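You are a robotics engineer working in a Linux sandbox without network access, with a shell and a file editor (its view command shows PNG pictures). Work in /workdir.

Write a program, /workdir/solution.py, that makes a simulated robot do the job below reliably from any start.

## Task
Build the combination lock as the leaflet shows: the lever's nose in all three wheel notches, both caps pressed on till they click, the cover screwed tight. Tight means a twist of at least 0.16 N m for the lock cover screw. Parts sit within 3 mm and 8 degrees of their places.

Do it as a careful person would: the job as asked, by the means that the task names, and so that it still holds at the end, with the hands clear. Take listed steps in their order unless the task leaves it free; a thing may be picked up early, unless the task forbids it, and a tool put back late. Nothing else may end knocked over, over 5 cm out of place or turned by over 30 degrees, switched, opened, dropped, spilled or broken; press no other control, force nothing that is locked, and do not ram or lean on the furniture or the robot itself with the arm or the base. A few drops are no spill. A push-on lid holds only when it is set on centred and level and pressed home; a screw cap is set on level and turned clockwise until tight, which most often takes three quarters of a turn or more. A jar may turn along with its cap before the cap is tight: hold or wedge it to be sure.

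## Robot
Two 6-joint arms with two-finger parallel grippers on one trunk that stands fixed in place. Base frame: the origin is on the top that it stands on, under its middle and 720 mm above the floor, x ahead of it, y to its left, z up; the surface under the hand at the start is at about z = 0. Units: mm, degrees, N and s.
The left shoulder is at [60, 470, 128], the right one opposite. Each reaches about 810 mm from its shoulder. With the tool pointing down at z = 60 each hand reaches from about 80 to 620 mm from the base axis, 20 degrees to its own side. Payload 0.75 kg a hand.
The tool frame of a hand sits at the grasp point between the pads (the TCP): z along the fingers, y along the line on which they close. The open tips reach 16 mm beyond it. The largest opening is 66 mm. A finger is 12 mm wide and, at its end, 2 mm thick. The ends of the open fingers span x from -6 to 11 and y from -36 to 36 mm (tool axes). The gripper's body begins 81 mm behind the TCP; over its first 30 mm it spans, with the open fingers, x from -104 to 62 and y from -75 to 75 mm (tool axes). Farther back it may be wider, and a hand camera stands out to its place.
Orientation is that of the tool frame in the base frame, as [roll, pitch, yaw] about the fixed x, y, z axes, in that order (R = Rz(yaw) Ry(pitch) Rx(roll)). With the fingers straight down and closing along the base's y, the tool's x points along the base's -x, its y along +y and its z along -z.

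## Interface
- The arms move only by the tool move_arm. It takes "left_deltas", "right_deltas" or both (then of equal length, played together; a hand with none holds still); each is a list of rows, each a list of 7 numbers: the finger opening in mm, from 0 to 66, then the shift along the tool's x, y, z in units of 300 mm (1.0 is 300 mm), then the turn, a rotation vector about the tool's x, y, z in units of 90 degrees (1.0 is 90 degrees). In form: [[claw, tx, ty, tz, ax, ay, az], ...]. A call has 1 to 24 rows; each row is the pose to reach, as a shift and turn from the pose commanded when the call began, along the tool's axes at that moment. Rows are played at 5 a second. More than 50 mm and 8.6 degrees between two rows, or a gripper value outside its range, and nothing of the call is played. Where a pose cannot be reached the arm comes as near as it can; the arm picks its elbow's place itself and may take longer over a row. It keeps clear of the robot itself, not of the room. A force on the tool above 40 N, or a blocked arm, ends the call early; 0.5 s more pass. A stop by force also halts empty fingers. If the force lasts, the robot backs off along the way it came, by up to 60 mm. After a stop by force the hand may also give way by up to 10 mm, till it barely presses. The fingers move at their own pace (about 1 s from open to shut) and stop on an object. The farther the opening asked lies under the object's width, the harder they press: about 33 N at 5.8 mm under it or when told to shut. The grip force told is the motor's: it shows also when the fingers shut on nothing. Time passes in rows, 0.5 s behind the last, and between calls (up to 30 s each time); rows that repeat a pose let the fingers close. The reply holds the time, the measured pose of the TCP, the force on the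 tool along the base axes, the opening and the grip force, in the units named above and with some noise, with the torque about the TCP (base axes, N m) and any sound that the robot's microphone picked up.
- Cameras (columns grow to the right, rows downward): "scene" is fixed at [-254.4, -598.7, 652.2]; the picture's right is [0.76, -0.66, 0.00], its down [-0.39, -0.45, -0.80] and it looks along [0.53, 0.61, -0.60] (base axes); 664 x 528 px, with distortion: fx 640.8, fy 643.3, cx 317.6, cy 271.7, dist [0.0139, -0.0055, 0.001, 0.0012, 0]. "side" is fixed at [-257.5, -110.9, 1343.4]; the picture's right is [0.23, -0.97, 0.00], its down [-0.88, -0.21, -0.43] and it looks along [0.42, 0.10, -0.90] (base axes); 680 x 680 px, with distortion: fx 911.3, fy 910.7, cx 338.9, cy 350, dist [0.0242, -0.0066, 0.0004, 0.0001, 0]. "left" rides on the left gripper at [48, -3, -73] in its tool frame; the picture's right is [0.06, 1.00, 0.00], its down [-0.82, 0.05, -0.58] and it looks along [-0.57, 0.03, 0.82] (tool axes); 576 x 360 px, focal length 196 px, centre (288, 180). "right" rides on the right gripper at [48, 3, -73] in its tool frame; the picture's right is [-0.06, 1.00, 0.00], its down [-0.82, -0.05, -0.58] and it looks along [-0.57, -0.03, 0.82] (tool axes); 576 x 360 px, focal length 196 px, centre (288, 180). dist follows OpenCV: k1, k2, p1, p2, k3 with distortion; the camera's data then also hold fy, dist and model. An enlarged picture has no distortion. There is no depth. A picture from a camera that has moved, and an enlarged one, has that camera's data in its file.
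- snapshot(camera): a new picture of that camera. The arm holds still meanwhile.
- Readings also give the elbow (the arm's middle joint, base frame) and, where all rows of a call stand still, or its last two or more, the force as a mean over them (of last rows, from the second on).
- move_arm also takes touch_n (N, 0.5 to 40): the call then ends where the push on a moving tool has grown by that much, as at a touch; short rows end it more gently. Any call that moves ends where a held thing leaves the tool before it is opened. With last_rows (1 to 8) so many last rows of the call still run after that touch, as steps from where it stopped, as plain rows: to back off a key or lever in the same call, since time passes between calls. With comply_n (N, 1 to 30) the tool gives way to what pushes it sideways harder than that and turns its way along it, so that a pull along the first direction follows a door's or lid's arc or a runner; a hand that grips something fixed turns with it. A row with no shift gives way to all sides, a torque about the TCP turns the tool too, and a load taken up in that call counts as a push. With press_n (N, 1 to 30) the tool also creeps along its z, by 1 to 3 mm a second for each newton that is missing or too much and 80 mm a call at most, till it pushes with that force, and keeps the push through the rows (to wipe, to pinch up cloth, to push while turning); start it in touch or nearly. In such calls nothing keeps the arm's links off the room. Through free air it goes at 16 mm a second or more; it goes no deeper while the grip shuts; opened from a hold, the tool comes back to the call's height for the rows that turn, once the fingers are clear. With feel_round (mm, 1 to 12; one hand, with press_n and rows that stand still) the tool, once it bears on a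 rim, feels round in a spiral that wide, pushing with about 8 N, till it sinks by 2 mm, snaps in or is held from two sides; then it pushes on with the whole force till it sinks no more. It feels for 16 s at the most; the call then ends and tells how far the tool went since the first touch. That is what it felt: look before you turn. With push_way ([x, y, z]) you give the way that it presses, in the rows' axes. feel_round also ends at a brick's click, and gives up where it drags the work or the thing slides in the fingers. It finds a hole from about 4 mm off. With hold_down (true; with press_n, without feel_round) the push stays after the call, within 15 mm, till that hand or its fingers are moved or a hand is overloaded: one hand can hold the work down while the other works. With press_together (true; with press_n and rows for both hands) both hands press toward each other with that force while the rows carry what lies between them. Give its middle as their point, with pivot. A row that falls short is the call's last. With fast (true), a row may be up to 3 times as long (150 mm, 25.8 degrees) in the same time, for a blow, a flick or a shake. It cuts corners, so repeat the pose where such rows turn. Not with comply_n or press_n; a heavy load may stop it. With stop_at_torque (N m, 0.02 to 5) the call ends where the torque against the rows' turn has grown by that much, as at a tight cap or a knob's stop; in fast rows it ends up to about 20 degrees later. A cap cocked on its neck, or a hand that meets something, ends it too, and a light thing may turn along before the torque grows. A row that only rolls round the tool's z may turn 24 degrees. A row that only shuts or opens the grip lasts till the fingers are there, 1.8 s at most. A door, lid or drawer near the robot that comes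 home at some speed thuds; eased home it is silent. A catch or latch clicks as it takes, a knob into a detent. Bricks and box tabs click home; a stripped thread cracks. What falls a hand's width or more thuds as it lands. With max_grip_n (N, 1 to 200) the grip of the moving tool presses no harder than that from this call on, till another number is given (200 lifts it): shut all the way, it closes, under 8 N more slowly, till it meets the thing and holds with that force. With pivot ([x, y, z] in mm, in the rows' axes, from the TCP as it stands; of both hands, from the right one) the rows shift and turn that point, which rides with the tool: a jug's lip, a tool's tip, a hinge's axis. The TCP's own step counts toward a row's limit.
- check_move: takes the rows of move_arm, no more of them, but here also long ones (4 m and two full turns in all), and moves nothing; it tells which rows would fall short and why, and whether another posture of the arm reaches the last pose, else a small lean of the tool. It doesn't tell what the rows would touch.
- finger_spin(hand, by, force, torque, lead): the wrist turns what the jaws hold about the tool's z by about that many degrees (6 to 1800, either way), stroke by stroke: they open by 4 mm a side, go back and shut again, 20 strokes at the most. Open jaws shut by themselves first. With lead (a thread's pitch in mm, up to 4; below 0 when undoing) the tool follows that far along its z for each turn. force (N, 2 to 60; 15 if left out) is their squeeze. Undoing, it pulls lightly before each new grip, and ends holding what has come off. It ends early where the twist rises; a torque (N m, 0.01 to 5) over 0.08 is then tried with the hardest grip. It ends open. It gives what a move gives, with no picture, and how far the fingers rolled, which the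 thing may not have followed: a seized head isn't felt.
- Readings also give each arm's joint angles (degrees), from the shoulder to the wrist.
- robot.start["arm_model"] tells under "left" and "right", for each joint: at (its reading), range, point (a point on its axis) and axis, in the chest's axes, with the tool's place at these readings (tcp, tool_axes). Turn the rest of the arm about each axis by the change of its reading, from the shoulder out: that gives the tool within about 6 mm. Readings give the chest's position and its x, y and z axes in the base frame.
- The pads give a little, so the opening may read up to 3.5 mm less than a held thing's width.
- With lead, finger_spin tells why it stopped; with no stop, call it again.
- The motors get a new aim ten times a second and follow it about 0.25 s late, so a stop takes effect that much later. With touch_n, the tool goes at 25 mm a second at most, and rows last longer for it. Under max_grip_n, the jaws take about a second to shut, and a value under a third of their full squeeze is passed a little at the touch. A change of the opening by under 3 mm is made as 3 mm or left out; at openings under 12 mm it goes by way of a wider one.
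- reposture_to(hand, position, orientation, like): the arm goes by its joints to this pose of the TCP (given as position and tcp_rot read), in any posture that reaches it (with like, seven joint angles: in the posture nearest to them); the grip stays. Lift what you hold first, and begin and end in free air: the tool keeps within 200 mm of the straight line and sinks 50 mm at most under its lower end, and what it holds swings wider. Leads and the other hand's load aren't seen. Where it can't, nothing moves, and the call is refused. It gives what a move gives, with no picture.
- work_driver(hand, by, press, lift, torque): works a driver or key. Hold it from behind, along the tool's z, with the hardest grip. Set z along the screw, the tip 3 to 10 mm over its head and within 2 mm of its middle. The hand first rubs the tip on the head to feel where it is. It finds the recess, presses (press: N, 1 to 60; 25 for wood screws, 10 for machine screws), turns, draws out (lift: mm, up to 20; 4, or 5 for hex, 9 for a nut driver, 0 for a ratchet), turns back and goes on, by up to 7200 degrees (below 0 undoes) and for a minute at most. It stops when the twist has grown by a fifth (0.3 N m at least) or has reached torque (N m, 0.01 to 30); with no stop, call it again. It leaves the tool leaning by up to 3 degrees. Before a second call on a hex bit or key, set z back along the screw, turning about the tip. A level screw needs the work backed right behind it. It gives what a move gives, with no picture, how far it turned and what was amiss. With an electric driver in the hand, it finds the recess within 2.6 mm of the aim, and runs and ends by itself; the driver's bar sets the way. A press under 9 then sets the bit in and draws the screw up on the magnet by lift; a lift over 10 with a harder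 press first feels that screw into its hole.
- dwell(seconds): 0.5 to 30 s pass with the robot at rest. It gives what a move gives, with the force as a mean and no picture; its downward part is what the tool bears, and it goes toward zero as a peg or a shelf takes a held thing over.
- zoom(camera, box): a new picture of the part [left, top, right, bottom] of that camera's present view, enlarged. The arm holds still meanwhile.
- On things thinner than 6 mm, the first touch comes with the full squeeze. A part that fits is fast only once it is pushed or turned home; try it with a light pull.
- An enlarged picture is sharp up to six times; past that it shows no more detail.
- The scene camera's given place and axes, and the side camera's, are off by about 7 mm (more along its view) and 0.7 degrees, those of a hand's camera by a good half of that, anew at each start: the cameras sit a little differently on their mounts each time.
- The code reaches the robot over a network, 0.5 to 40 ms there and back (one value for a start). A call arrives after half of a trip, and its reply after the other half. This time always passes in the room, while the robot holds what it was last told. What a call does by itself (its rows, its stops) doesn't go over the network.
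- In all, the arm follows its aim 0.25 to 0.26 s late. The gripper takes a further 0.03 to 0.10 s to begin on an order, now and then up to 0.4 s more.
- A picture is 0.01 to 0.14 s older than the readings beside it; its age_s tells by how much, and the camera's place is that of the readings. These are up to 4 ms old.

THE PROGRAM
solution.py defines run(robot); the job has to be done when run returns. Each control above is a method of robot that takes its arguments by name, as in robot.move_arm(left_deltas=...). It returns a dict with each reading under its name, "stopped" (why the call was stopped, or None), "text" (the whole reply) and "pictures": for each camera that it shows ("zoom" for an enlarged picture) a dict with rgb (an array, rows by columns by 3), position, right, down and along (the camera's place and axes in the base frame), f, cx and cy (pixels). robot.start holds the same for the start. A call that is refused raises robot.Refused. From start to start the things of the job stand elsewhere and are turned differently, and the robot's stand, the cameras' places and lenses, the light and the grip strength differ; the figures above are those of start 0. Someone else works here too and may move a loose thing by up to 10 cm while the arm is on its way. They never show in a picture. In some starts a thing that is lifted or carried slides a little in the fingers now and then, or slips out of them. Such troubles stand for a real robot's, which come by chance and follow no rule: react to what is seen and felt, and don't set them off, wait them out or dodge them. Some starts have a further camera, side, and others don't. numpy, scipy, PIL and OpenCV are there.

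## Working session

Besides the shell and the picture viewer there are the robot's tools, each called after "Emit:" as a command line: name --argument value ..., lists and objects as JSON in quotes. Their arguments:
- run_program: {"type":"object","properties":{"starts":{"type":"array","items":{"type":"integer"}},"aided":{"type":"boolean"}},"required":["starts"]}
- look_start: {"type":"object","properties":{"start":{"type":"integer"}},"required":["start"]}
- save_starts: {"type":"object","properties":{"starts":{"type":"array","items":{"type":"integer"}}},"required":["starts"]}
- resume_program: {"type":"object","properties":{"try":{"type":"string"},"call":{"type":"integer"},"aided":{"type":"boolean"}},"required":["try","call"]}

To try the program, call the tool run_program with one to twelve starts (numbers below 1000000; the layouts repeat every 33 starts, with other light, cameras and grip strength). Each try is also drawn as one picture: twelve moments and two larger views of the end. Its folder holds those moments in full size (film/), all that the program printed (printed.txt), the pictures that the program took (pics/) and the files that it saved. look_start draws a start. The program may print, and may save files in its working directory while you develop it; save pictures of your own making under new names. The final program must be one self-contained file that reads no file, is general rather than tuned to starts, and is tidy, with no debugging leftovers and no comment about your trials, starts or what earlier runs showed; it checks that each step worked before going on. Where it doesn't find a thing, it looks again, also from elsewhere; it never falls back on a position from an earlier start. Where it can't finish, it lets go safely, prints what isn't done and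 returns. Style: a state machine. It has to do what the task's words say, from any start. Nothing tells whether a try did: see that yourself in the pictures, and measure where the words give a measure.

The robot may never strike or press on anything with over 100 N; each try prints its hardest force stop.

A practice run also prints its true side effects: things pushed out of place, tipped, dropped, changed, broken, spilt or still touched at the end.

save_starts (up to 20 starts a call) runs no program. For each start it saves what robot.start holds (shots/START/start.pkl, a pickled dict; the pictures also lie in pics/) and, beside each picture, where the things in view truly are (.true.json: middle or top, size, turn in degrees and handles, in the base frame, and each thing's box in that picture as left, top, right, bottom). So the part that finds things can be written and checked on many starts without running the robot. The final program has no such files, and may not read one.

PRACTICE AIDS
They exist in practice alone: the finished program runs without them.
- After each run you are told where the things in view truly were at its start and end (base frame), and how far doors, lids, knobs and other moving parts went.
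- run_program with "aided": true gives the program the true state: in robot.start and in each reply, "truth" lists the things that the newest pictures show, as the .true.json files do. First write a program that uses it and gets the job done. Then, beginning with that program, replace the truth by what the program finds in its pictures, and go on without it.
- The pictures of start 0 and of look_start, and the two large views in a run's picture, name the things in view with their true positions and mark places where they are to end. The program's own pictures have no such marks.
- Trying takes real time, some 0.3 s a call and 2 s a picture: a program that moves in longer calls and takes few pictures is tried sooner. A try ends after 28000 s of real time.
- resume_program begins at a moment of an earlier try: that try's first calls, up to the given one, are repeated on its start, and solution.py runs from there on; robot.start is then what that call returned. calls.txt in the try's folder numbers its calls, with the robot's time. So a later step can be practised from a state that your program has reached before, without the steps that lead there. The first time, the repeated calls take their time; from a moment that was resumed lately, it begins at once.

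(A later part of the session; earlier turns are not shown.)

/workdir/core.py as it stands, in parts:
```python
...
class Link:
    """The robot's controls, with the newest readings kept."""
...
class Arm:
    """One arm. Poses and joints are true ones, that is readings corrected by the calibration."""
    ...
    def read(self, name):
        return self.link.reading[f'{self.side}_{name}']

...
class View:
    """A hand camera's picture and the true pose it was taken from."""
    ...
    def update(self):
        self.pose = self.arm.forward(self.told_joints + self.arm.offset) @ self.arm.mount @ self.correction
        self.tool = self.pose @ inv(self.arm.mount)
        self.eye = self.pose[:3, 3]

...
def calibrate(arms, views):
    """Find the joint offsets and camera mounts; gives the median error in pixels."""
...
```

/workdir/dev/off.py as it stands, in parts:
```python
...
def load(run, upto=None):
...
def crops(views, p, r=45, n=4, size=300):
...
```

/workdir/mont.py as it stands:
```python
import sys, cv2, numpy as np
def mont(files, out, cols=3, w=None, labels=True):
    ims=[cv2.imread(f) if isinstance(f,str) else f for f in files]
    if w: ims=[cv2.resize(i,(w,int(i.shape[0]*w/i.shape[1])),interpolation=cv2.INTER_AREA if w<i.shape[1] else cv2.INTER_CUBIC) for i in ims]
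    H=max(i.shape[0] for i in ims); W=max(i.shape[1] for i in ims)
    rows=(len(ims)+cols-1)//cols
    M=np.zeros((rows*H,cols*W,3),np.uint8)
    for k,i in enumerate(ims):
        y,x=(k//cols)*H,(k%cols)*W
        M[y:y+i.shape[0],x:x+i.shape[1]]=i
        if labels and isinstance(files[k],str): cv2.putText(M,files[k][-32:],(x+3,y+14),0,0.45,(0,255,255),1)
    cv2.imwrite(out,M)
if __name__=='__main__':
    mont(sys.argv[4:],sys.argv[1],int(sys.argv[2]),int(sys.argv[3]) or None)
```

```bash
cd /workdir && sed -n 25,111p dev/off.py; ls runs/027_start2/pics | sed -n 1,12p; ls runs/027_start2/pics | grep png | sed -n '60,80p' | tr '\n' ' '
```

```text
            v = View(arms[kw['camera'] == 'right'], p); v.i = i; v.kind = n; views.append(v)
    return L, arms, views, truth
def calibrated(run):
    L, arms, views, truth = load(run); f = f'/workdir/runs/{run}/cal.pkl'
    if not os.path.exists(f):
        Z_ = [v for v in views[:72] if v.kind == 'zoom']; e = calibrate(arms, Z_)
        pickle.dump(([(a.offset, a.mount) for a in arms], {v.i: v.correction for v in Z_}, e), open(f, 'wb'))
    A, C, e = pickle.load(open(f, 'rb'))
    for a, (o, m) in zip(arms, A): a.offset, a.mount = o, m
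    for v in views: v.correction = C.get(v.i, C.get(v.i + 1, np.eye(4))); v.update()
    return L, arms, views, truth
from mont import mont
def overlay(view, items, k=1, col=(0,255,0), crop=None):
    im = cv2.resize(np.clip(view.rgb[..., ::-1]*min(2.,110/np.median(view.rgb)),0,255).astype('uint8'), None, fx=k, fy=k, interpolation=cv2.INTER_CUBIC); allp = []
    for shape, pose in items:
        P, px, n, sc = seen_edges(shape, pose, view, [it for it in items if it[0] is not shape]); allp.append(px)
        for p, d in zip((px + .5) * k - .5, n):
            t = np.array([-d[1], d[0]]) * 1.5
            cv2.line(im, tuple(((p - t) * 16).astype(int)), tuple(((p + t) * 16).astype(int)), col, 1, cv2.LINE_AA, 4)
    if crop and len(np.vstack(allp)):
        allp = np.vstack(allp) * k; c = (allp.min(0) + allp.max(0)) / 2; r = np.ptp(allp, axis=0).max() / 2 * 1.25 + 8
        M = np.array([[1, 0, r - c[0]], [0, 1, r - c[1]]]) * crop / (2 * r); im = cv2.warpAffine(im, M, (crop, crop), flags=cv2.INTER_LINEAR)
    return im
def measure(make, par, pose, views, spread, reach=2, fixed=(), others=(), slack=.3, rounds=14, end=.2):
    """fit pose and dimensions"""
    par = dict(par); keys = [k for k in par if k not in fixed]; p0 = np.array([par[k] for k in keys], float) + np.arange(1, len(keys) + 1) ** 2 * 1.3e-4 + .003
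    frame = shift(*pose[:3, 3]); st = np.zeros(6 + 2 * len(views) + len(keys)); K = len(keys)
    stiff = 1 / np.r_[spread, np.full(2 * len(views), slack), np.full(K, 2.)] ** 2
    def build(s): return make(**{**par, **dict(zip(keys, p0 + s[len(s) - K:]))}), frame @ small_pose(s[:6]) @ inv(frame) @ pose
    for blur in list(np.geomspace(reach, end, rounds)) + [end] * 3:
        sh, T = build(st); N = np.diag(stiff); g = -stiff * st; alt = []
        for j in list(range(6)) + list(range(len(st) - K, len(st))):
            s = st.copy(); s[j] += 1e-4; alt.append((j, *build(s)))
        sc_all = []
        for i, v in enumerate(views):
            P, px, n, sc = seen_edges(sh, T, v, others)
            if len(P) < 6: continue
            full = apply(T, sh.outline(apply(inv(T), v.eye))[0]); idx = np.array([np.argmin(norm(full - p, axis=1)) for p in P])
            w = np.hypot(blur * sc, .8); off, s_ = find_edges(v, px + sc[:, None] * st[6 + 2 * i:8 + 2 * i], n, w)
            J = np.zeros((len(P), len(st))); J[:, 6 + 2 * i:8 + 2 * i] = n
            for j, s2, T2 in alt:
                f2 = apply(T2, s2.outline(apply(inv(T2), v.eye))[0])
                if len(f2) == len(full): J[:, j] = ((v.project(f2[idx])[0] - px) * n).sum(1) / sc / 1e-4
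            W = s_ * (sc / w) ** 2; N += J.T @ (W[:, None] * J); g += J.T @ (W * off / sc); sc_all.append(s_)
        st += np.linalg.solve(N, g)
    sd = np.sqrt(np.diag(inv(N)))
    print(' '.join(f'{k}={a:.2f}({b:.2f})' for k, a, b in zip(keys, p0 + st[len(st) - K:], sd[len(st) - K:])), 'score %.2f' % np.concatenate(sc_all).mean())
    sh, T = build(st); print('  pose', pose_step(T), 'drift', np.std(st[6:6 + 2 * len(views)]))
    return sh, T
def use_cal(arms, views, run):
    A, C, e = pickle.load(open(f'/workdir/runs/{run}/cal.pkl', 'rb'))
    for a, (o, m) in zip(arms, A): a.offset, a.mount = o, m
    for v in views: v.update()
def tri(obs):
    A = np.zeros((3, 3)); b = np.zeros(3)
    for v, px in obs:
        d = unit(v.on_plane(px, 0) - v.eye); M = np.eye(3) - np.outer(d, d); A += M; b += M @ v.eye
    return np.linalg.solve(A, b)
SH = {'brass lock wheel': WHEEL, 'steel lock wheel': WHEEL, 'copper lock wheel': WHEEL, 'wheel spacer': SPACER, 'drive disc': DISC, 'lock bolt': BOLT, 'lock lever': LEVER,
      'relock spring': SPRING, 'relock plunger': PLUNGER, 'lock cover': COVER, 'post cap': POST_CAP, 'lever cap': LEVER_CAP, 'lock cover screw': SCREW}
STARTS = (0, 1, 3, 7, 8, 9, 11, 13, 16, 19, 20, 22)
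def crops(views, p, r=45, n=4, size=300):
    p = np.array(p, float); c = []
    for v in views:
        px, d = v.project(p)
        if d > 50 and v.inside(px, 25) and not finger_shape(round(v.width, 1)).hides(apply(inv(v.tool), p[None]), apply(inv(v.tool), v.eye), 3)[0]: c.append((v.focal / d, v, px))
    c.sort(key=lambda x: -x[0]); out = []
    for sc, v, px in c[:n]:
        k = size / (2 * r * sc); M = np.array([[k, 0, size / 2 - k * px[0]], [0, k, size / 2 - k * px[1]]])
        out.append(cv2.warpAffine(np.clip(v.rgb[..., ::-1] * min(2., 110 / np.median(v.rgb)), 0, 255).astype('uint8'), M, (size, size), flags=cv2.INTER_CUBIC))
    return out + [np.zeros((size, size, 3), 'uint8')] * (n - len(out))
def state_views(run, state):
    """arms from a saved state, views of the run keyed by log index"""
    run = '/workdir/runs/' + run; d = pickle.load(open(f'{run}/state_{state}.pkl', 'rb')); L = pickle.load(open(run + '/log.pkl', 'rb'))
    R = _R(); R.start = pickle.load(open('/workdir/shots/0/start.pkl', 'rb')); link = Link(R); arms = [Arm(link, 'left'), Arm(link, 'right')]
    for a, v in zip(arms, d['arms']): vars(a).update(v)
    fs = sorted((f for f in glob.glob(run + '/pics/*.png') if '/000_' not in f), key=lambda f: int(os.path.basename(f).split('_')[0]))
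    idx = [i for i, l in enumerate(L) if l[0] in ('snapshot', 'zoom')]; files = dict(zip(idx, fs[len(fs) - len(idx):])); views = {}
    for i, (n, kw, r) in enumerate(L):
        if 'left_position' in r: link.reading = r
        if n in ('snapshot', 'zoom') and kw['camera'] in ('left', 'right'):
            p = dict(list(r['pictures'].values())[0]); p['rgb'] = cv2.imread(files[i])[..., ::-1].copy(); views[i] = View(arms[kw['camera'] == 'right'], p)
    return d, arms, views
RUNS = [f'026_start{s}' for s in (2, 4, 5, 6, 10, 12, 14, 15, 16, 17, 18, 21)] + [f'008_start{s}' for s in STARTS if s != 16]
def survey_of(run):
    L, arms, views, truth = calibrated(run)
    return arms, [v for v in views[:72] if v.kind == 'zoom'], truth
000_left.json
000_left.png
000_right.json
000_right.png
000_scene.json
000_scene.png
000_side.json
000_side.png
006_zoom.json
006_zoom.png
008_zoom.json
008_zoom.png
1049_zoom.png 1051_zoom.png 1053_zoom.png 1055_zoom.png 1057_zoom.png 1059_zoom.png 105_zoom.png 1061_zoom.png 1063_zoom.png 1065_zoom.png 1067_zoom.png 1069_zoom.png 1071_zoom.png 1073_zoom.png 1075_zoom.png 1077_zoom.png 1079_zoom.png 107_zoom.png 1082_zoom.png 1084_zoom.png 1088_zoom.png 
```

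```bash
cd /workdir && awk '/== run_down screw 2/,/== plan screwdriver call 818/' runs/027_start0/notes.txt | grep -v FOUND | cut -c1-190
```

```text
[551] == run_down screw 2 call 551 t 971.7 real 2436 cpu 76
[551] TROUBLE run_down ValueError('All-NaN slice encountered')
[551] Traceback (most recent call last):
  File "solution.py", line 1649, in run
    state = state()
  File "solution.py", line 1898, in run_down
    tool = tools[np.nanargmin(abs(rolls + 150 * arm.sign))]
                 ~~~~~~~~~~~~^^^^^^^^^^^^^^^^^^^^^^^^^^^^^
    raise ValueError("All-NaN slice encountered")
ValueError: All-NaN slice encountered

[551] == clear screw 2 call 551 t 971.7 real 2436 cpu 76
[553] == inspect screw 2 call 553 t 974.2 real 2440 cpu 76
[555]   fit 176 COVER [ 0.89  1.88  0.    0.    0.   -0.75] score 0.48 n 98
[555]   fit 177 SCREW [-0.59 -0.52  1.74  0.75 -0.99 -0.01] score 0.71 n 132
[555]   fit 178 SCREW [-0.7  -0.56 -0.56  0.85 -1.25 -0.  ] score 0.73 n 133
[555]   fit 179 SCREW [-0.81 -0.61 -2.87  0.93 -1.49 -0.  ] score 0.73 n 133
[555] SEATED screw 2 [ 0.86  0.17  1.74 -0.17  1.24 -0.01] [0.71, 0.73, 0.73]
[555] == choose screw 2 call 555 t 974.2 real 2442 cpu 76
[555] == plan screwdriver call 555 t 974.2 real 2442 cpu 76
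[555] PLAN screwdriver right 14.6 final tilts [17, 44] [ 33.  29.  92.  19.  52. 108.] [ 53.   9.  93.  36.  46. 125.] pt [-105.17    0.    -20.3 ]
[555] == approach screwdriver call 555 t 974.2 real 2442 cpu 76
[559]   land [-0.58  0.34  0.52] [ 0.04 -0.01 -0.09  0.04  0.23 -0.09]
[560]   fit 180 DRIVER [ 0.02  0.01 -0.85 -0.05 -0.   -0.01] score 0.66 n 250
[560] AT screwdriver 0.66 250
[560] == grasp screwdriver call 560 t 989.8 real 2464 cpu 76
[561]   land [-0.32  0.16  1.2 ] [ 0.12 -0.28  0.22 -0.2  -0.24  0.11]
[562]   grip 25.9 32.8 miss [-0.86  0.    0.48]
[563]   >> move_arm stopped in row 5 (right hand): the held thing left the tool; the commanded pose is now the measured one
[563] TROUBLE grasp Trouble('the arm was stopped while rising')
[563] == clear screwdriver call 563 t 996.4 real 2475 cpu 76
[570] == survey screwdriver call 570 t 1008.9 real 2494 cpu 76
[661] CAL 0.32278124705811073 [array([-0.64,  0.02, -0.11,  1.57,  0.69, -0.32]), array([-0.25,  0.28,  0.37,  1.03, -0.73,  0.6 ])]
[661] == choose screwdriver call 661 t 1169.7 real 2758 cpu 99
[661] == plan screwdriver call 661 t 1169.7 real 2758 cpu 99
[661] PLAN screwdriver right 14.3 final tilts [17, 44] [ 32.  28.  93.  19.  51. 111.] [ 53.   9.  93.  36.  46. 125.] pt [-105.17    0.    -20.3 ]
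[661] == approach screwdriver call 661 t 1169.7 real 2758 cpu 99
[664]   land [0.06 0.65 2.09] [ 0.09 -0.32  0.13 -0.04 -0.24  0.05]
[665]   fit 181 DRIVER [-0.72 -0.13 -0.17 -0.1  -0.    0.06] score 0.69 n 252
[665] AT screwdriver 0.69 252
[665] == grasp screwdriver call 665 t 1199.0 real 2792 cpu 99
[666]   land [-0.14  0.58 -0.3 ] [ 0.05  0.03  0.03  0.1  -0.13 -0.08]
[667]   grip 25.9 33.1 miss [-0.24  0.   -1.22]
[668] == hand_over screwdriver call 668 t 1205.4 real 2801 cpu 99
[670]   land [ 0.68 -0.86 -1.12] [-0.12  0.04  0.09 -0.05  0.06 -0.31]
[672]   land [ 0.43  0.63 -0.6 ] [ 0.02 -0.09  0.07 -0.36 -0.21  0.05]
[673]   fit 182 DRIVER [-0.31 -2.38 -3.38 -1.75  0.99 -0.  ] score 0.51 n 93
[673]   fit 183 DRIVER [-0.12 -2.57 -2.07 -2.2   0.71  0.  ] score 0.56 n 104
[673]   fit 184 DRIVER [-0.34 -2.4  -8.05 -1.62  1.06  0.  ] score 0.51 n 93
[673]   in giver [-1.36 -6.45 -7.98 -2.2   0.71  0.  ] [0.51, 0.56, 0.51]
[680] == aim_driver screwdriver call 680 t 1231.7 real 2857 cpu 100
[682]   land [ 0.11 -1.11 -5.03] [ 0.07  0.39  0.32 -0.1  -0.25  0.08]
[684]   fit 185 DRIVER [-1.21  0.01 -5.14  0.21 -1.06  0.  ] score 0.47 n 257
[684]   fit 186 DRIVER [-0.15  0.02 -0.56 -0.06 -0.34 -0.  ] score 0.49 n 257
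[684]   fit 187 SCREW [-0.56 -1.61 -0.02  0.   -0.   -0.  ] score 0.75 n 131
[684]   driver in hand [-0.39  0.13 -5.71  0.15 -1.4   0.  ] [-3.84 -0.24 -5.73] head 0.75 [-0.56 -1.61 -0.02]
[684] == tighten screwdriver call 684 t 1238.8 real 2873 cpu 100
[684]   lean 0.0
[685]   land [-0.07 -0.84 -0.86] [ 0.07  0.26 -0.29 -0.09  0.08  0.13]
[686]   land [0.41 0.75 0.86] [-0.15 -0.27  0.3   0.2  -0.15  0.08]
[687]   land [-0.18 -0.34 -0.73] [-0.05  0.05  0.07  0.21 -0.09  0.09]
[688]   in [-0.93 -0.08  1.67] [3.8, -10.2, 11.8]
[691] TIGHTEN False [ 1.41  0.13 -2.07] turned -271.1873789739685 None
[692] == aim_driver screwdriver call 692 t 1264.4 real 2984 cpu 100
[696]   land [-0.44 -0.82 -4.54] [ 0.1   0.33  0.32 -0.06 -0.18  0.12]
[698]   fit 188 DRIVER [ 0.16 -0.04 -0.15  0.06  0.21  0.  ] score 0.47 n 260
[698]   fit 189 DRIVER [-0. -0. -0. -0. -0. -0.] score 0.47 n 260
[698]   fit 190 SCREW [ 0.21  0.21 -0.02  0.   -0.   -0.  ] score 0.73 n 111
[698]   driver in hand [-0.38  0.14 -5.85  0.22 -1.19  0.  ] [-3.31 -0.39 -5.87] head 0.73 [ 0.21  0.21 -0.02]
[698] == tighten screwdriver call 698 t 1277.8 real 3015 cpu 100
[698]   lean 0.0
[699]   land [-0.3   0.11 -0.88] [-0.01 -0.29  0.7   0.09 -0.49  0.06]
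[700]   in [ 0.85 -1.76 -1.98] [4.9, -12.0, 9.5]
[702]   >> move_arm stopped in row 15 (left hand): the torque grew by the amount asked; the commanded pose is now the measured one
[702] TIGHTEN True [-0.02 -1.31 -2.24] turned -147.1997717647592 stopped in row 15 (left hand): the torque grew by the amount asked; the commanded pose is now the measured one
[703] == aim_driver screwdriver call 703 t 1294.7 real 3089 cpu 100
[707]   land [-0.28 -0.26 -3.27] [ 0.07  0.05  0.56 -0.05 -0.46  0.22]
[709]   fit 191 DRIVER [ 0.7  -0.01 -0.17  0.13  1.06  0.  ] score 0.42 n 265
[709]   fit 192 DRIVER [ 0.03 -0.1   0.04  0.08  0.07  0.  ] score 0.46 n 265
[709]   fit 193 SCREW [-0.72 -0.4   0.06 -0.    0.    0.  ] score 0.68 n 110
[709]   driver in hand [-0.43  0.17 -5.97  0.43 -0.06 -0.  ] [-0.58 -0.89 -5.98] head 0.68 [-0.72 -0.4   0.06]
[709] == tighten screwdriver call 709 t 1305.2 real 3117 cpu 101
[709]   lean 0.0
[710]   land [-0.38  0.41  2.88] [ 0.   -0.14 -0.35  0.02  0.38 -0.15]
[711]   land [0.32 0.21 2.27] [-0.02 -0.08 -0.32 -0.06  0.24  0.02]
[712]   land [ 0.33 -0.89  1.58] [-0.03 -0.07 -0.21  0.13 -0.12  0.14]
[713]   land [0.21 0.61 2.17] [-0.04 -0.16 -0.18 -0.06  0.18  0.2 ]
[714]   in [ 1.27 -2.73  7.23] [0.9, -2.3, 19.9]
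[717] TIGHTEN False [-1.1  -5.03  5.92] turned -271.3668584599256 None
[717] TROUBLE tighten Trouble('the screwdriver is not in the fingers')
[717] == clear screwdriver call 717 t 1330.6 real 3227 cpu 101
[718]   >> move_arm heard: thud
[725] == survey screwdriver call 725 t 1345.1 real 3252 cpu 101
[818] CAL 0.27623704568201907 [array([-0.68, -0.  ,  0.02,  1.59,  0.6 , -0.05]), array([-0.29, -0.09,  0.48,  1.11, -0.75,  2.33])]
[818] == choose screwdriver call 818 t 1519.3 real 3551 cpu 123
[818] == plan screwdriver call 818 t 1519.3 real 3551 cpu 123
```

```bash
cd /workdir && awk '/== plan screwdriver call 818/,/== survey screwdriver call 858/' runs/027_start0/notes.txt | grep -v FOUND | cut -c1-190; ./py -W ignore - <<'E'
import pickle
L=pickle.load(open('/workdir/runs/027_start0/log.pkl','rb'))
for i in [*range(673,681),*range(712,720),*range(844,853),*range(979,987)]:
    n,kw,r=L[i]
    if 'left_position' in r: print(i,n,[k for k in kw],r['left_grip_width'],r['right_grip_width'],r['left_grip_force'],r['right_grip_force'],r['left_wrist_force'],r['right_wrist_force'])
E
```

```text
[818] == plan screwdriver call 818 t 1519.3 real 3551 cpu 123
[818] PLAN screwdriver left 17.5 [180.48 -27.44  10.02] tilts [17, 17] [ 71.   9. 125.  11.  31. 151.] [78. 30. 88.  5. 77. 16.] pt [-105.17    0.    -20.3 ]
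[818] == approach screwdriver call 818 t 1519.3 real 3551 cpu 123
[821]   land [-0.66  0.03 -0.81] [ 0.17 -0.02  0.25 -0.15 -0.42  0.19]
[822]   fit 194 DRIVER [-0.34  0.23 -0.88  0.12 -0.    0.4 ] score 0.58 n 218
[822] AT screwdriver 0.58 218
[822] == grasp screwdriver call 822 t 1548.0 real 3588 cpu 123
[823]   land [-1.08  0.02 -0.13] [ 0.08 -0.    0.04  0.25  0.05 -0.36]
[824]   grip 25.9 32.8 miss [ 0.26 -0.   -0.39]
[825] == set_down screwdriver call 825 t 1554.0 real 3599 cpu 123
[828]   land [-0.59  0.02 -0.53] [ 0.15 -0.06  0.18 -0.15 -0.26  0.24]
[832]   fit 195 DRIVER [-2.82 -0.5  -0.16 -0.06 -0.03  0.21] score 0.57 n 220
[832] DOWN screwdriver 0.57
[832] == choose screwdriver call 832 t 1568.0 real 3626 cpu 123
[832] == plan screwdriver call 832 t 1568.0 real 3626 cpu 123
[832] PLAN screwdriver right 12.8 final tilts [17, 44] [ 79.  35.  80.  14.  53. 132.] [ 53.   9.  93.  36.  46. 125.] pt [-105.17    0.    -20.3 ]
[833] == approach screwdriver call 833 t 1572.2 real 3633 cpu 124
[835]   land [-0.93  0.2   2.2 ] [ 0.15 -0.22 -0.06 -0.16  0.11  0.15]
[836]   fit 196 DRIVER [-0.58  1.64 -0.19  0.05  0.03 -0.13] score 0.62 n 250
[836] AT screwdriver 0.62 250
[836] == grasp screwdriver call 836 t 1578.7 real 3641 cpu 124
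[837]   land [ 0.04  0.89 -0.14] [-0.02  0.28 -0.51  0.03  0.41 -0.04]
[838]   grip 25.9 33.2 miss [-1.36 -0.   -0.15]
[839] == hand_over screwdriver call 839 t 1584.9 real 3652 cpu 124
[841]   land [0.46 0.07 0.26] [-0.04  0.05 -0.13 -0.06  0.09 -0.07]
[843]   land [-0.82 -0.16 -0.13] [ 0.11  0.   -0.11 -0.35  0.14  0.06]
[844]   fit 197 DRIVER [-1.06 -2.83 -3.54 -0.36  0.25  0.  ] score 0.60 n 88
[844]   fit 198 DRIVER [-1.38 -2.55 -4.51 -0.4   0.47  0.  ] score 0.62 n 88
[844]   fit 199 DRIVER [-0.46 -3.27  0.89 -0.58 -0.33  0.  ] score 0.54 n 90
[844]   in giver [ -2.21  -3.25 -10.5   -0.4    0.47   0.  ] [0.6, 0.62, 0.54]
[851] TROUBLE hand_over Trouble('the screwdriver is not in the fingers')
[851] == clear screwdriver call 851 t 1611.4 real 3713 cpu 124
[858] == survey screwdriver call 858 t 1621.2 real 3730 cpu 124
674 move_arm ['left_deltas'] 45.6 25.9 0.0 33.3 [-4.4, 5.0, -2.8] [-0.2, 1.5, 1.7]
675 move_arm ['left_deltas'] 45.6 25.9 0.1 33.3 [-5.3, 5.6, -0.6] [0.3, 0.7, 0.9]
676 move_arm ['left_deltas'] 45.6 25.9 0.1 32.9 [-4.8, 5.7, -0.9] [0.9, 0.5, 1.1]
677 move_arm ['left_deltas'] 23.3 25.9 33.0 32.4 [-3.1, 6.2, 0.3] [1.1, 0.1, 1.8]
678 move_arm ['right_deltas'] 23.3 41.0 32.9 0.1 [-4.2, 5.1, -0.1] [1.7, 1.1, 1.9]
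679 move_arm ['right_deltas'] 23.3 41.0 33.2 0.1 [-2.8, 4.6, 0.2] [0.0, 0.4, -5.3]
680 move_arm ['right_deltas'] 23.3 41.0 33.1 0.1 [-2.1, 4.5, 0.0] [5.7, 3.0, 1.5]
712 move_arm ['left_deltas'] 23.3 41.0 32.5 0.1 [6.6, -8.1, 7.0] [1.1, 0.0, 0.1]
713 move_arm ['left_deltas'] 23.3 41.0 32.9 0.0 [4.8, -5.3, 6.6] [0.9, 1.3, 0.2]
714 move_arm ['left_deltas'] 23.3 41.0 33.1 0.1 [0.9, -2.3, 19.9] [-0.2, -0.1, 1.2]
715 move_arm ['left_deltas', 'stop_at_torque'] 23.3 41.0 33.2 0.0 [-5.5, 5.9, 15.5] [0.4, -0.3, 0.3]
716 move_arm ['left_deltas', 'stop_at_torque'] 23.0 41.0 32.9 0.1 [-0.9, -0.6, 18.8] [0.0, 0.3, 0.6]
717 move_arm ['left_deltas', 'stop_at_torque'] 23.0 41.0 33.3 0.2 [-3.4, 2.5, 15.9] [0.2, 0.4, 0.6]
718 move_arm ['left_deltas'] 42.0 41.0 0.1 0.0 [-1.8, 1.0, -1.8] [-0.3, 0.5, 0.6]
719 move_arm ['left_deltas'] 42.0 41.0 0.0 0.0 [-6.2, 7.7, -5.5] [0.3, 0.7, -1.3]
845 move_arm ['left_deltas'] 45.8 25.2 0.0 32.5 [-4.8, 4.5, -2.4] [1.5, 0.5, 1.9]
846 move_arm ['left_deltas'] 45.8 25.2 0.0 33.1 [-4.6, 4.5, -0.9] [-0.1, 0.8, 0.8]
847 move_arm ['left_deltas'] 45.8 25.2 0.1 33.0 [-3.4, 7.3, -0.6] [0.6, 0.1, 0.2]
848 move_arm ['left_deltas'] 23.0 25.2 32.4 32.4 [-2.7, 6.1, -0.5] [0.0, -1.5, 1.7]
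849 move_arm ['right_deltas'] 23.0 41.3 32.7 0.1 [-3.3, 5.8, 0.0] [1.0, -0.4, 1.3]
850 move_arm ['right_deltas'] 23.0 41.3 33.3 0.1 [-2.2, 4.4, 1.4] [0.0, 0.1, -4.4]
851 move_arm ['right_deltas'] 23.0 41.3 33.3 0.2 [-1.0, 2.3, 0.3] [6.7, 3.6, 2.2]
852 move_arm ['left_deltas'] 42.2 41.3 0.8 0.0 [-4.4, 4.9, -0.1] [6.7, 4.1, 2.1]
980 move_arm ['left_deltas'] 46.1 25.0 0.1 33.0 [-5.0, 3.4, -3.3] [0.6, -0.2, 1.6]
981 move_arm ['left_deltas'] 46.1 25.0 0.1 32.9 [-5.3, 7.5, -1.9] [1.0, 0.0, 1.2]
982 move_arm ['left_deltas'] 46.1 25.0 0.1 33.4 [-5.1, 5.9, -0.5] [0.0, 0.5, 0.0]
983 move_arm ['left_deltas'] 30.2 24.7 32.7 32.6 [-6.0, 7.3, -0.6] [0.4, -1.4, 0.3]
984 move_arm ['right_deltas'] 30.2 40.8 32.8 0.2 [-4.7, 4.6, -0.1] [-0.5, -2.0, -0.8]
985 move_arm ['right_deltas'] 30.2 40.8 32.9 0.0 [-3.7, 5.4, 0.2] [-1.0, 0.7, -4.8]
986 move_arm ['right_deltas'] 30.2 40.8 33.5 0.0 [-3.0, 4.6, -0.2] [7.7, 3.0, 3.1]
```

```bash
cd /workdir && cat > dev/lap.py <<'E'
"""views of a survey lap of a full run, calibrated (cached):  lap(run, k) -> arms, views"""
from dev.off import *
def lap(run, k):
    d = '/workdir/runs/' + run; L = pickle.load(open(d + '/log.pkl', 'rb'))
    for c in ('left', 'right'): L[0][2]['pictures'].setdefault(c, {})['rgb'] = np.zeros((360, 576, 3), 'uint8')
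    R = _R(); R.start = L[0][2]; link = Link(R); arms = [Arm(link, 'left'), Arm(link, 'right')]
    fs = sorted((f for f in glob.glob(d + '/pics/*.png') if '/000_' not in f), key=lambda f: int(os.path.basename(f).split('_')[0]))
    files = dict(zip([i for i, l in enumerate(L) if l[0] in ('snapshot', 'zoom')], fs))
    notes = open(d + '/notes.txt').read().splitlines(); at = lambda l: int(l[1:l.index(']')])
    a = [at(l) for l in notes if '== survey' in l][k]; b = next(at(l) for l in notes if ' CAL ' in l and at(l) > a); views = []
    for i, (n, kw, r) in enumerate(L[:b + 1]):
        if 'left_position' in r: link.reading = r
        if n == 'zoom' and i > a:
            p = dict(r['pictures']['zoom']); p['rgb'] = cv2.imread(files[i])[..., ::-1].copy(); v = View(arms[kw['camera'] == 'right'], p); v.i = i; views.append(v)
    f = f'{d}/cal{k}.pkl'
    if not os.path.exists(f):
        e = calibrate(arms, views); pickle.dump(([(a.offset, a.mount) for a in arms], [v.correction for v in views], e), open(f, 'wb'))
    A, C, e = pickle.load(open(f, 'rb'))
    for a, (o, m) in zip(arms, A): a.offset, a.mount = o, m
    for v, c in zip(views, C): v.correction = c; v.update()
    return arms, views
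E
./py -W ignore - <<'E'
from dev.lap import *
arms,views=lap('027_start2',1)
ims=crops(views,(280,245,10),70,8,320)
cv2.imwrite('/tmp/a.png',np.vstack([np.hstack(ims[:4]),np.hstack(ims[4:])]))
E
```

```text
Traceback (most recent call last):
  File "<stdin>", line 2, in <module>
  File "/workdir/dev/lap.py", line 6, in lap
    R = _R(); R.start = L[0][2]; link = Link(R); arms = [Arm(link, 'left'), Arm(link, 'right')]
        ^^
NameError: name '_R' is not defined
```

```bash
cd /workdir && sed -i 's/^from dev.off import \*/from dev.off import *\nfrom dev.off import _R/' dev/lap.py && ./py -W ignore - <<'E'
from dev.lap import *
arms,views=lap('027_start2',1)
ims=crops(views,(285,255,10),70,8,320)
cv2.imwrite('/tmp/a.png',np.vstack([np.hstack(ims[:4]),np.hstack(ims[4:])]))
E
```

```text
(no output)
```

View /tmp/a.png

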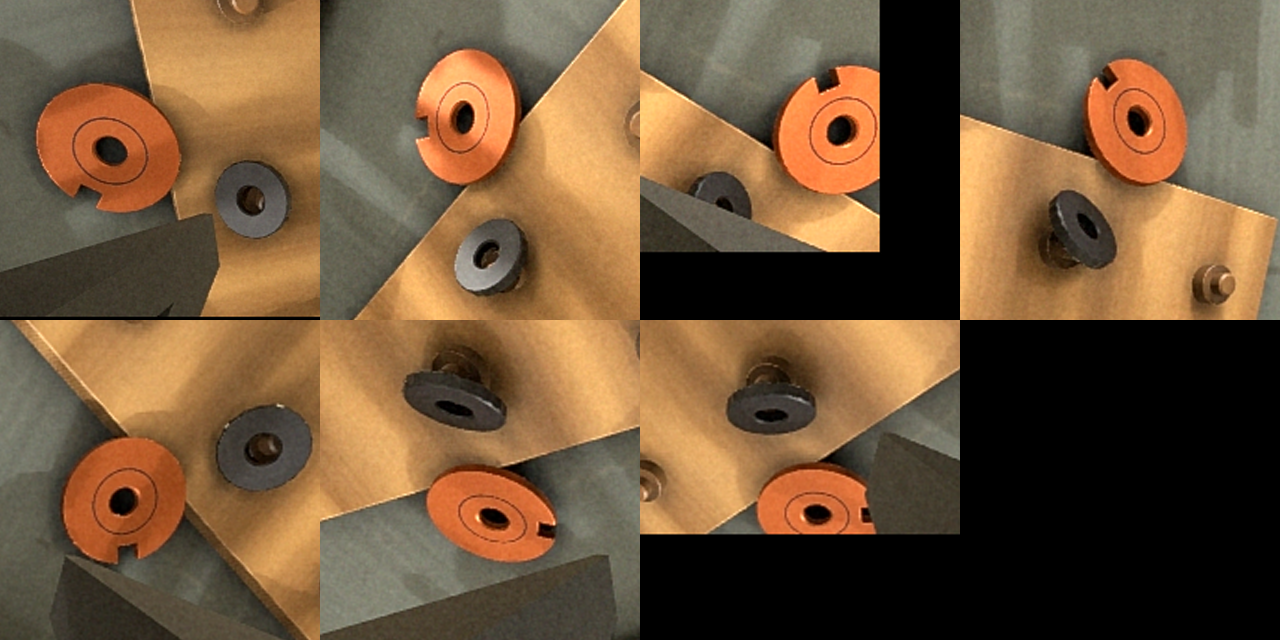

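```bash
cd /workdir
grep -h "SEATED\| AT \|DOWN\|NOTCH\|BOLT\b.*\]$\|hollow\|HELD" runs/027_start0/notes.txt | cut -c1-120 | awk 'NR>18'; grep -h "stroke" runs/027_start0/notes.txt | cut -c1-120;  awk '/== plan screw 1/,/== run_down screw 1/' runs/027_start0/notes.txt | grep "push\|PLAN\|land\|grip"| cut -c1-170
```

```text
[204] AT spacer 3 0.18 122
[211] AT spacer 3 0.74 122
[218]   HELD [ 0.1  -0.03  0.34  0.02  0.22  0.09] [0.66, 0.59, 0.41]
[228] SEATED spacer 3 [ 0.1   0.05  0.76  0.33 -0.78  0.  ] [0.79, 0.76, 0.75]
[231] AT drive disc 0.64 159
[238]   HELD [ 0.35 -0.03  0.25  0.02 -0.57  0.07] [0.6, 0.57, 0.37]
[245] SEATED drive disc [ 0.16 -0.03  0.17  0.27  0.04  0.  ] [0.66, 0.65, 0.64]
[248] AT post cap 0.5 171
[248]   hollow 0.37 flipped 0.45 1.0
[255]   HELD [ 0.04 -0.08  0.67 -0.02  0.2  -0.04] [0.57, 0.55, 0.39]
[265] SEATED post cap [-0.19  0.08  0.96  0.09  0.53 -0.  ] [0.57, 0.57, 0.55]
[269] AT bolt 0.71 256
[278] DOWN bolt 0.63
[282] AT bolt 0.66 230
[289]   HELD [-0.64  0.44  0.24 -0.18  0.72 -0.03] [0.69, 0.54, 0.39]
[296] SEATED bolt [-0.25 -0.28  2.1  -0.15  0.47  0.35] [0.75, 0.75, 0.74]
[296] BOLT [-0.41 -0.28  0.01 -0.    0.    0.25]
[300] AT lever 0.6 280
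[307]   HELD [ 0.45 -0.27  0.34  0.03 -0.21  0.26] [0.71, 0.66, 0.4]
[315]   HELD [ 0.52 -0.29  0.3  -0.01 -0.05  0.36] [0.7, 0.66, 0.43]
[321]   HELD [ 0.46 -0.28  0.37  0.   -0.04  0.32] [0.7, 0.65, 0.4]
[333] SEATED lever [ 0.12  0.6   0.82  0.3   0.17 -0.96] [0.63, 0.64, 0.44]
[337] AT lever cap 0.56 172
[337]   hollow 0.36 flipped 0.54 1.0
[344]   HELD [1.15 0.17 0.05 0.01 0.19 0.01] [0.46, 0.39, 0.33]
[351]   HELD [1.12 0.15 0.09 0.   0.17 0.  ] [0.45, 0.4, 0.37]
[358]   HELD [1.14 0.15 0.03 0.02 0.2  0.05] [0.46, 0.4, 0.36]
[366]   HELD [ 1.12  0.15  0.05 -0.    0.41 -0.01] [0.47, 0.41, 0.35]
[373]   HELD [1.11 0.14 0.08 0.   0.16 0.01] [0.45, 0.39, 0.33]
[387] SEATED lever cap [ 0.01  0.33  1.45  0.16  0.16 -0.  ] [0.56, 0.56, 0.55]
[390] AT spring 0.85 77
[398]   HELD [ 0.86  0.18  0.48  0.14 -0.44  2.09] [0.86, 0.84, 0.67]
[410] SEATED spring [ 0.35 -0.22  0.72 -0.4  -0.96 -0.  ] [0.9, 0.9, 0.89]
[413] AT plunger 0.66 176
[413]   hollow 0.58 flipped 0.54 1.0
[423]   HELD [-0.78  0.46  0.09  0.   -0.12  0.01] [0.71, 0.63, 0.37]
[433] SEATED plunger [-0.39 -0.66 -0.09  0.09 -0.02  0.  ] [0.73, 0.74, 0.49]
[442] AT cover 0.57 194
[450]   HELD [ 0.73 -0.18  0.43 -0.38  0.09  0.04] [0.64, 0.6, 0.34]
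[467] SEATED cover [-0.61  0.6   0.96  0.25  0.62  0.07] [0.69, 0.69, 0.69]
[471] AT screw 1 0.74 140
[479]   HELD [ 0.41  0.41  0.14  0.17 -0.04  1.97] [0.73, 0.67, 0.51]
[493] SEATED screw 1 [ 0.26  0.13  5.38 -0.1   0.47 -0.  ] [0.52, 0.76, 0.76]
[530] SEATED screw 1 [ 0.1   0.11  0.81 -0.2   0.25 -0.  ] [0.79, 0.79, 0.76]
[535] AT screw 2 0.65 156
[543]   HELD [-0.57  0.28  0.24  0.09  0.53  1.91] [0.68, 0.68, 0.58]
[555] SEATED screw 2 [ 0.86  0.17  1.74 -0.17  1.24 -0.01] [0.71, 0.73, 0.73]
[560] AT screwdriver 0.66 250
[665] AT screwdriver 0.69 252
[822] AT screwdriver 0.58 218
[832] DOWN screwdriver 0.57
[836] AT screwdriver 0.62 250
[955] AT screwdriver 0.52 192
[965] DOWN screwdriver 0.48
[969] AT screwdriver 0.67 248
[1139] DOWN screwdriver 0.37
[1142] AT screwdriver 0.37 237
[1152] DOWN screwdriver 0.29
[497]   stroke 9.6 [-0.08, 0.16, 0.16] [0.4  0.09 0.32]
[501]   stroke 9.6 [0.07, 0.1, 0.2] [0.53 0.62 0.32]
[505]   stroke 9.6 [-0.17, 0.17, 0.13] [ 0.8  -0.21  0.42]
[509]   stroke 9.6 [0.14, -0.04, 0.16] [0.75 0.04 0.22]
[513]   stroke 9.6 [0.12, 0.1, 0.2] [ 0.85 -1.67  0.22]
[517]   stroke 9.6 [-0.07, 0.16, 0.13] [0.45 1.05 0.42]
[521]   stroke 9.6 [-0.05, 0.12, 0.17] [0.48 1.15 0.41]
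[525]   stroke 9.6 [0.04, 0.0, 0.13] [ 1.05 -2.03  0.4 ]
[467] PLAN screw 1 right 8.7 final tilts [51, 25] [ 94.  18. 129. -82.  47. 136.] [ 79.  32.  72. -25.  79. -81.] pt [ 4.87  0.   13.66]
[470]   land [ 0.54 -0.17 -0.74] [ 0.    0.23 -0.05 -0.11  0.21  0.33]
[472]   land [-0.9  -0.69  0.01] [ 0.14 -0.14  0.37 -0.49 -0.09  0.5 ]
[473]   grip 9.6 32.8 miss [-1.32 -0.    1.63]
[477]   land [-0.31  0.24  1.51] [-0.01 -0.27  0.12  0.14 -0.2   0.14]
[480]   land [-0.48 -0.54  0.94] [ 0.03 -0.15  0.07  0.04  0.12 -0.47]
[481]   land [-0.27  1.75 -2.16] [-0.02  0.54 -0.57  0.26  0.12  0.11]
[482]   land [ 0.33 -0.15  0.63] [ 0.02 -0.1   0.1  -0.18 -0.07  0.13]
[483]   push 7.0 0 [ 0.2  -0.56  0.93] [-0.6, 1.4, 5.1] 9.6
[483] == push_in screw 1 call 483 t 823.4 real 1866 cpu 71
[484]   push 4 0 [-0.72 -1.91  1.41] [-1.1, 0.9, 7.2] 9.6
[485]   push 1 0 [-0.71 -1.82  4.3 ] [-2.3, 2.5, 11.3] 9.6
[486]   push -2 0 [-0.72 -1.92  7.3 ] [-1.6, 1.6, 13.5] 9.6
```

```bash
cd /workdir && awk '/== hand_back/,0' runs/027_start0/notes.txt | cut -c1-190; cd runs/027_start0; ls ov* | tail -8 | xargs python3 /workdir/mont.py /tmp/a.png 4 400; python3 /workdir/mont.py /tmp/b.png 4 400 ov182.jpg ov183.jpg ov184.jpg ov186.jpg ov187.jpg ov176.jpg ov177.jpg ov107.jpg
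```

```text
[1118] == hand_back screwdriver call 1118 t 2275.3 real 5337 cpu 158
[1122]   land [-0.41  0.3  -0.5 ] [ 0.   -0.05  0.18  0.21 -0.04 -0.51]
[1124]   land [0.85 0.92 0.48] [-0.07  0.28 -0.41  0.11  0.23 -0.28]
[1125]   fit 236 DRIVER [ 0.7   0.56  3.61  0.18 -0.12  0.  ] score 0.62 n 177
[1125]   fit 237 DRIVER [-1.56  0.72  1.65 -0.27  0.58 -0.  ] score 0.40 n 192
[1125]   fit 238 DRIVER [ 0.7   0.55 -2.34  0.18 -0.14 -0.  ] score 0.62 n 176
[1125]   in giver [ 0.91  0.87  3.61  0.18 -0.12  0.  ] [0.62, 0.4, 0.62]
[1132] == set_down screwdriver call 1132 t 2304.8 real 5380 cpu 159
[1135]   land [-0.76 -0.14 -0.15] [ 0.1  -0.05  0.12 -0.   -0.09  0.11]
[1139]   fit 239 DRIVER [-0.19  2.31  0.03 -0.04  0.   -0.27] score 0.37 n 250
[1139] DOWN screwdriver 0.37
[1139] == choose screwdriver call 1139 t 2319.7 real 5401 cpu 159
[1139] == plan screwdriver call 1139 t 2319.7 real 5401 cpu 159
[1139] PLAN screwdriver right 5.4 final tilts [17, 17] [82. 35. 80. -2. 81. -6.] [ 32.  28.  93.  19.  51. 111.] pt [-105.17    0.    -20.3 ]
[1139] == approach screwdriver call 1139 t 2319.7 real 5401 cpu 159
[1141]   land [-0.73  0.2  -0.13] [ 0.08 -0.01  0.03  0.04 -0.08  0.1 ]
[1142]   fit 240 DRIVER [-0.06 -0.26  0.02 -0.01  0.    0.06] score 0.37 n 237
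[1142] AT screwdriver 0.37 237
[1142] == grasp screwdriver call 1142 t 2324.1 real 5406 cpu 159
[1143]   land [-0.37 -0.64  0.3 ] [ 0.09 -0.28  0.41 -0.12 -0.31  0.04]
[1144]   grip 23.5 32.9 miss [-0.29  0.   -0.04]
[1145] == set_down screwdriver call 1145 t 2330.5 real 5412 cpu 159
[1148]   land [-0.05  0.53 -0.46] [ 0.03  0.09 -0.03  0.11 -0.05 -0.06]
[1152]   fit 241 DRIVER [-1.38  1.45  0.01 -0.02 -0.    2.36] score 0.29 n 230
[1152] DOWN screwdriver 0.29
[1152] == choose screwdriver call 1152 t 2346.2 real 5433 cpu 160
[1152] == finish screwdriver call 1152 t 2346.2 real 5433 cpu 160
```

View /tmp/a.png

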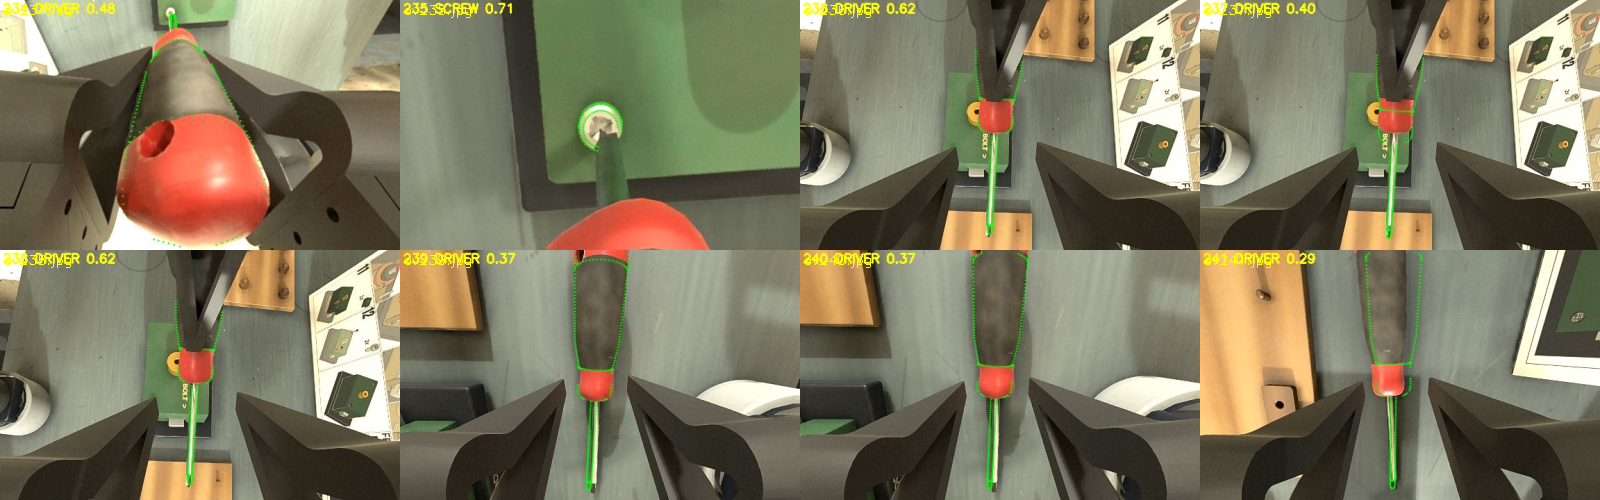

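View /tmp/b.png

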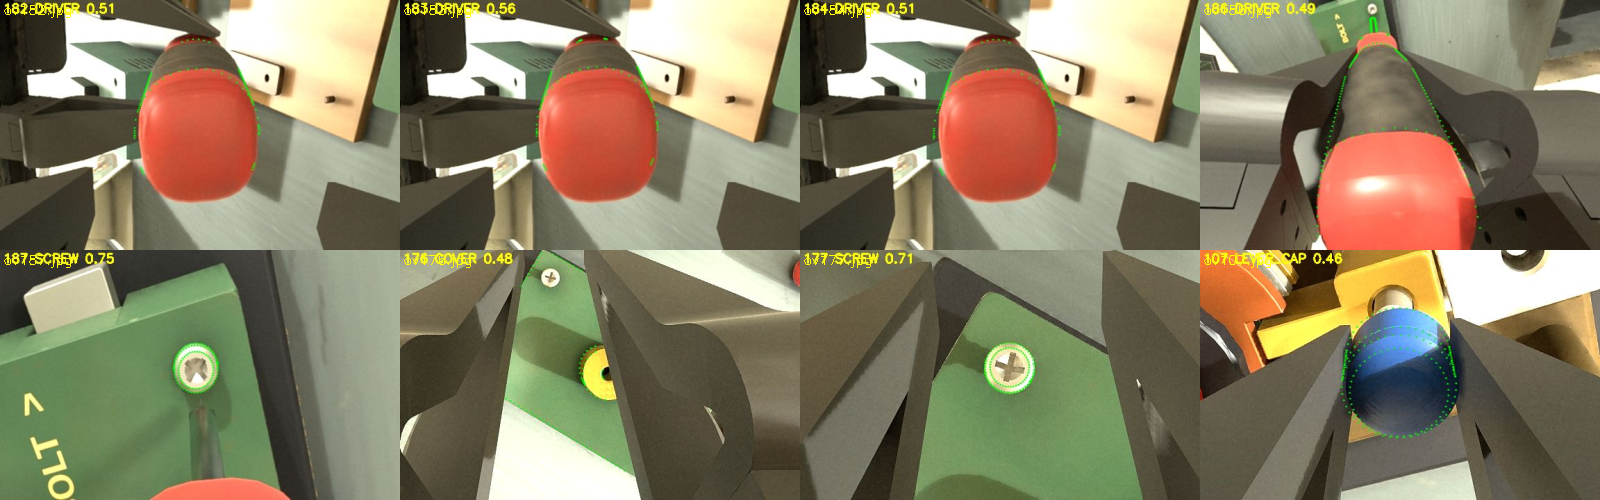

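```bash
cd /workdir && cat dev/det.py dev/ref.py dev/ed.py; grep "FOUND lever \[" runs/027_start2/notes.txt | head -1 | cut -c1-500; ./py -W ignore - <<'E'
from dev.lap import *
arms,views=lap('027_start2',1)
ims=crops(views,(249,398,18),22,8,300)
cv2.imwrite('/tmp/a.png',np.vstack([np.hstack(ims[:4]),np.hstack(ims[4:])]))
E
```

```text
"""offline detection test"""
from dev.off import *
import core
runs=RUNS[int(sys.argv[1])::2] if sys.argv[1] in '01' else sys.argv[1:]
for run in runs:
    arms,views,truth=survey_of(run); R=pickle.load(open(f'/tmp/ref_{run}.pkl','rb')); t0=time.time()
    S=Survey(views); B=Bench(); logs={}; line=[]
    core.note=lambda *a: logs.__setitem__(a[1],list(S.log))
    B.take_stock(S); things=[B.lock,B.board,B.tray,B.driver]+B.parts
    for p in things:
        T=p.pose
        if T is None: line.append(f'{p.name}:NONE'); continue
        refs=[v for k,v in R.items() if k.rstrip(' 123')==p.name.rstrip(' 123')]; e=''
        if refs:
            r=min(refs,key=lambda v:norm(apply(v[0],p.shape.middle)-p.middle)); d=norm(apply(r[0],p.shape.middle)-p.middle)
            a=angle_between(r[0][:3,2],p.pose[:3,2]) if p.kind.round else angle_between(r[0][:3,0],p.pose[:3,0])
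            if p.kind is cover: a=abs(wrap(heading(T[:3,0])-r[4]['yaw']))
            if p.kind.round and r[4]['tilt'] in (0,180): a=abs(angle_between(T[:3,2],UP)-r[4]['tilt']); d=d*(d>3.5)
            if p.kind in (spring,spacer): a=min(a,180-a)
            if d>1.5 or a>6: e=f' !!d{d:.0f}a{a:.0f}t{angle_between(p.pose[:3,2],UP):.0f}'
        log=logs[p.name]; k=[i for i,l in enumerate(log) if l[3] is T][0]
        same=[q.middle for q in things if q.pose is not None and (q.kind is p.kind or p.kind is spring and q.kind is screw)]
        others=[l for l in log if min(norm(l[0]-m[:2]) for m in same)>14]
        rival=max([l[2] for l in others],default=0); sc=log[k][2]
        if k>5 or e or rival>.75*sc: line.append(f'{p.name[:3]}{p.name[-1]}#{k}/{len(log)} s{sc*100:.0f}'+(f'>{rival*100:.0f}' if others else '')+e)
    pickle.dump(({p.name:p.pose for p in things},B.obstacles,None),open(f'/tmp/det_{run}.pkl','wb'))
    print(run[4:],'%.0fs'%(time.time()-t0),' | '.join(line),flush=True)
"""reference poses: truth-seeded search -> /tmp/ref_<run>.pkl"""
from dev.off import *
from dev.prep import NAMES
for run in RUNS[int(sys.argv[1])::2]:
    arms,views,truth=survey_of(run); out={}; t0=time.time()
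    for p in leaflet():
        t=truth.get(NAMES[p.name])
        if t is None: print(run,'no truth',p.name); continue
        c=np.array(t['centre']); vs=best_views(views,c+(0,0,3),[],8)
        g=t['foot_top_z'][0]; g=18 if g>=17 else 10 if g>5 else 0
        tr=search(p.kind,c[:2],vs,(g-.5,),[],steps=6)
        fs=[fit(p.shape,f.pose,vs,(2,2,.7,.3,.3,8),1.5) for f in tr[:3]]
        f=max(fs,key=lambda f:f.score); out[p.name]=(f.pose,f.score,tr[0].score,len(vs),t)
    pickle.dump(out,open(f'/tmp/ref_{run}.pkl','wb'))
    print(run,round(time.time()-t0,1),' '.join(f'{k.split()[0][:3]}{k[-1]} {v[1]:.2f}/{v[2]:.2f}/{v[3]}' for k,v in out.items()),flush=True)
def sub(f,*pairs):
    s=open(f).read()
    for a,b in pairs:
        assert a in s,(f,a); s=s.replace(a,b)
    open(f,'w').write(s)
def cut(f,a,b,new):
    s=open(f).read(); i=s.index(a); j=s.index(b,i) if b else len(s); open(f,'w').write(s[:i]+new+s[j:])
[95] FOUND lever [(64.0, 114.0, 0.17), (359.0, -312.0, 0.44), (436.0, 383.0, 0.41), (199.0, 284.0, 0.49), (318.0, 291.0, 0.26), (416.0, 377.0, 0.28), (205.0, 290.0, 0.37), (404.0, 320.0, 0.27), (405.0, 251.0, 0.24), (403.0, 246.0, 0.35), (394.0, 262.0, 0.23), (234.0, 426.0, 0.21)] [217.81 294.52   6.73  63.38 -77.77 -77.77]
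```

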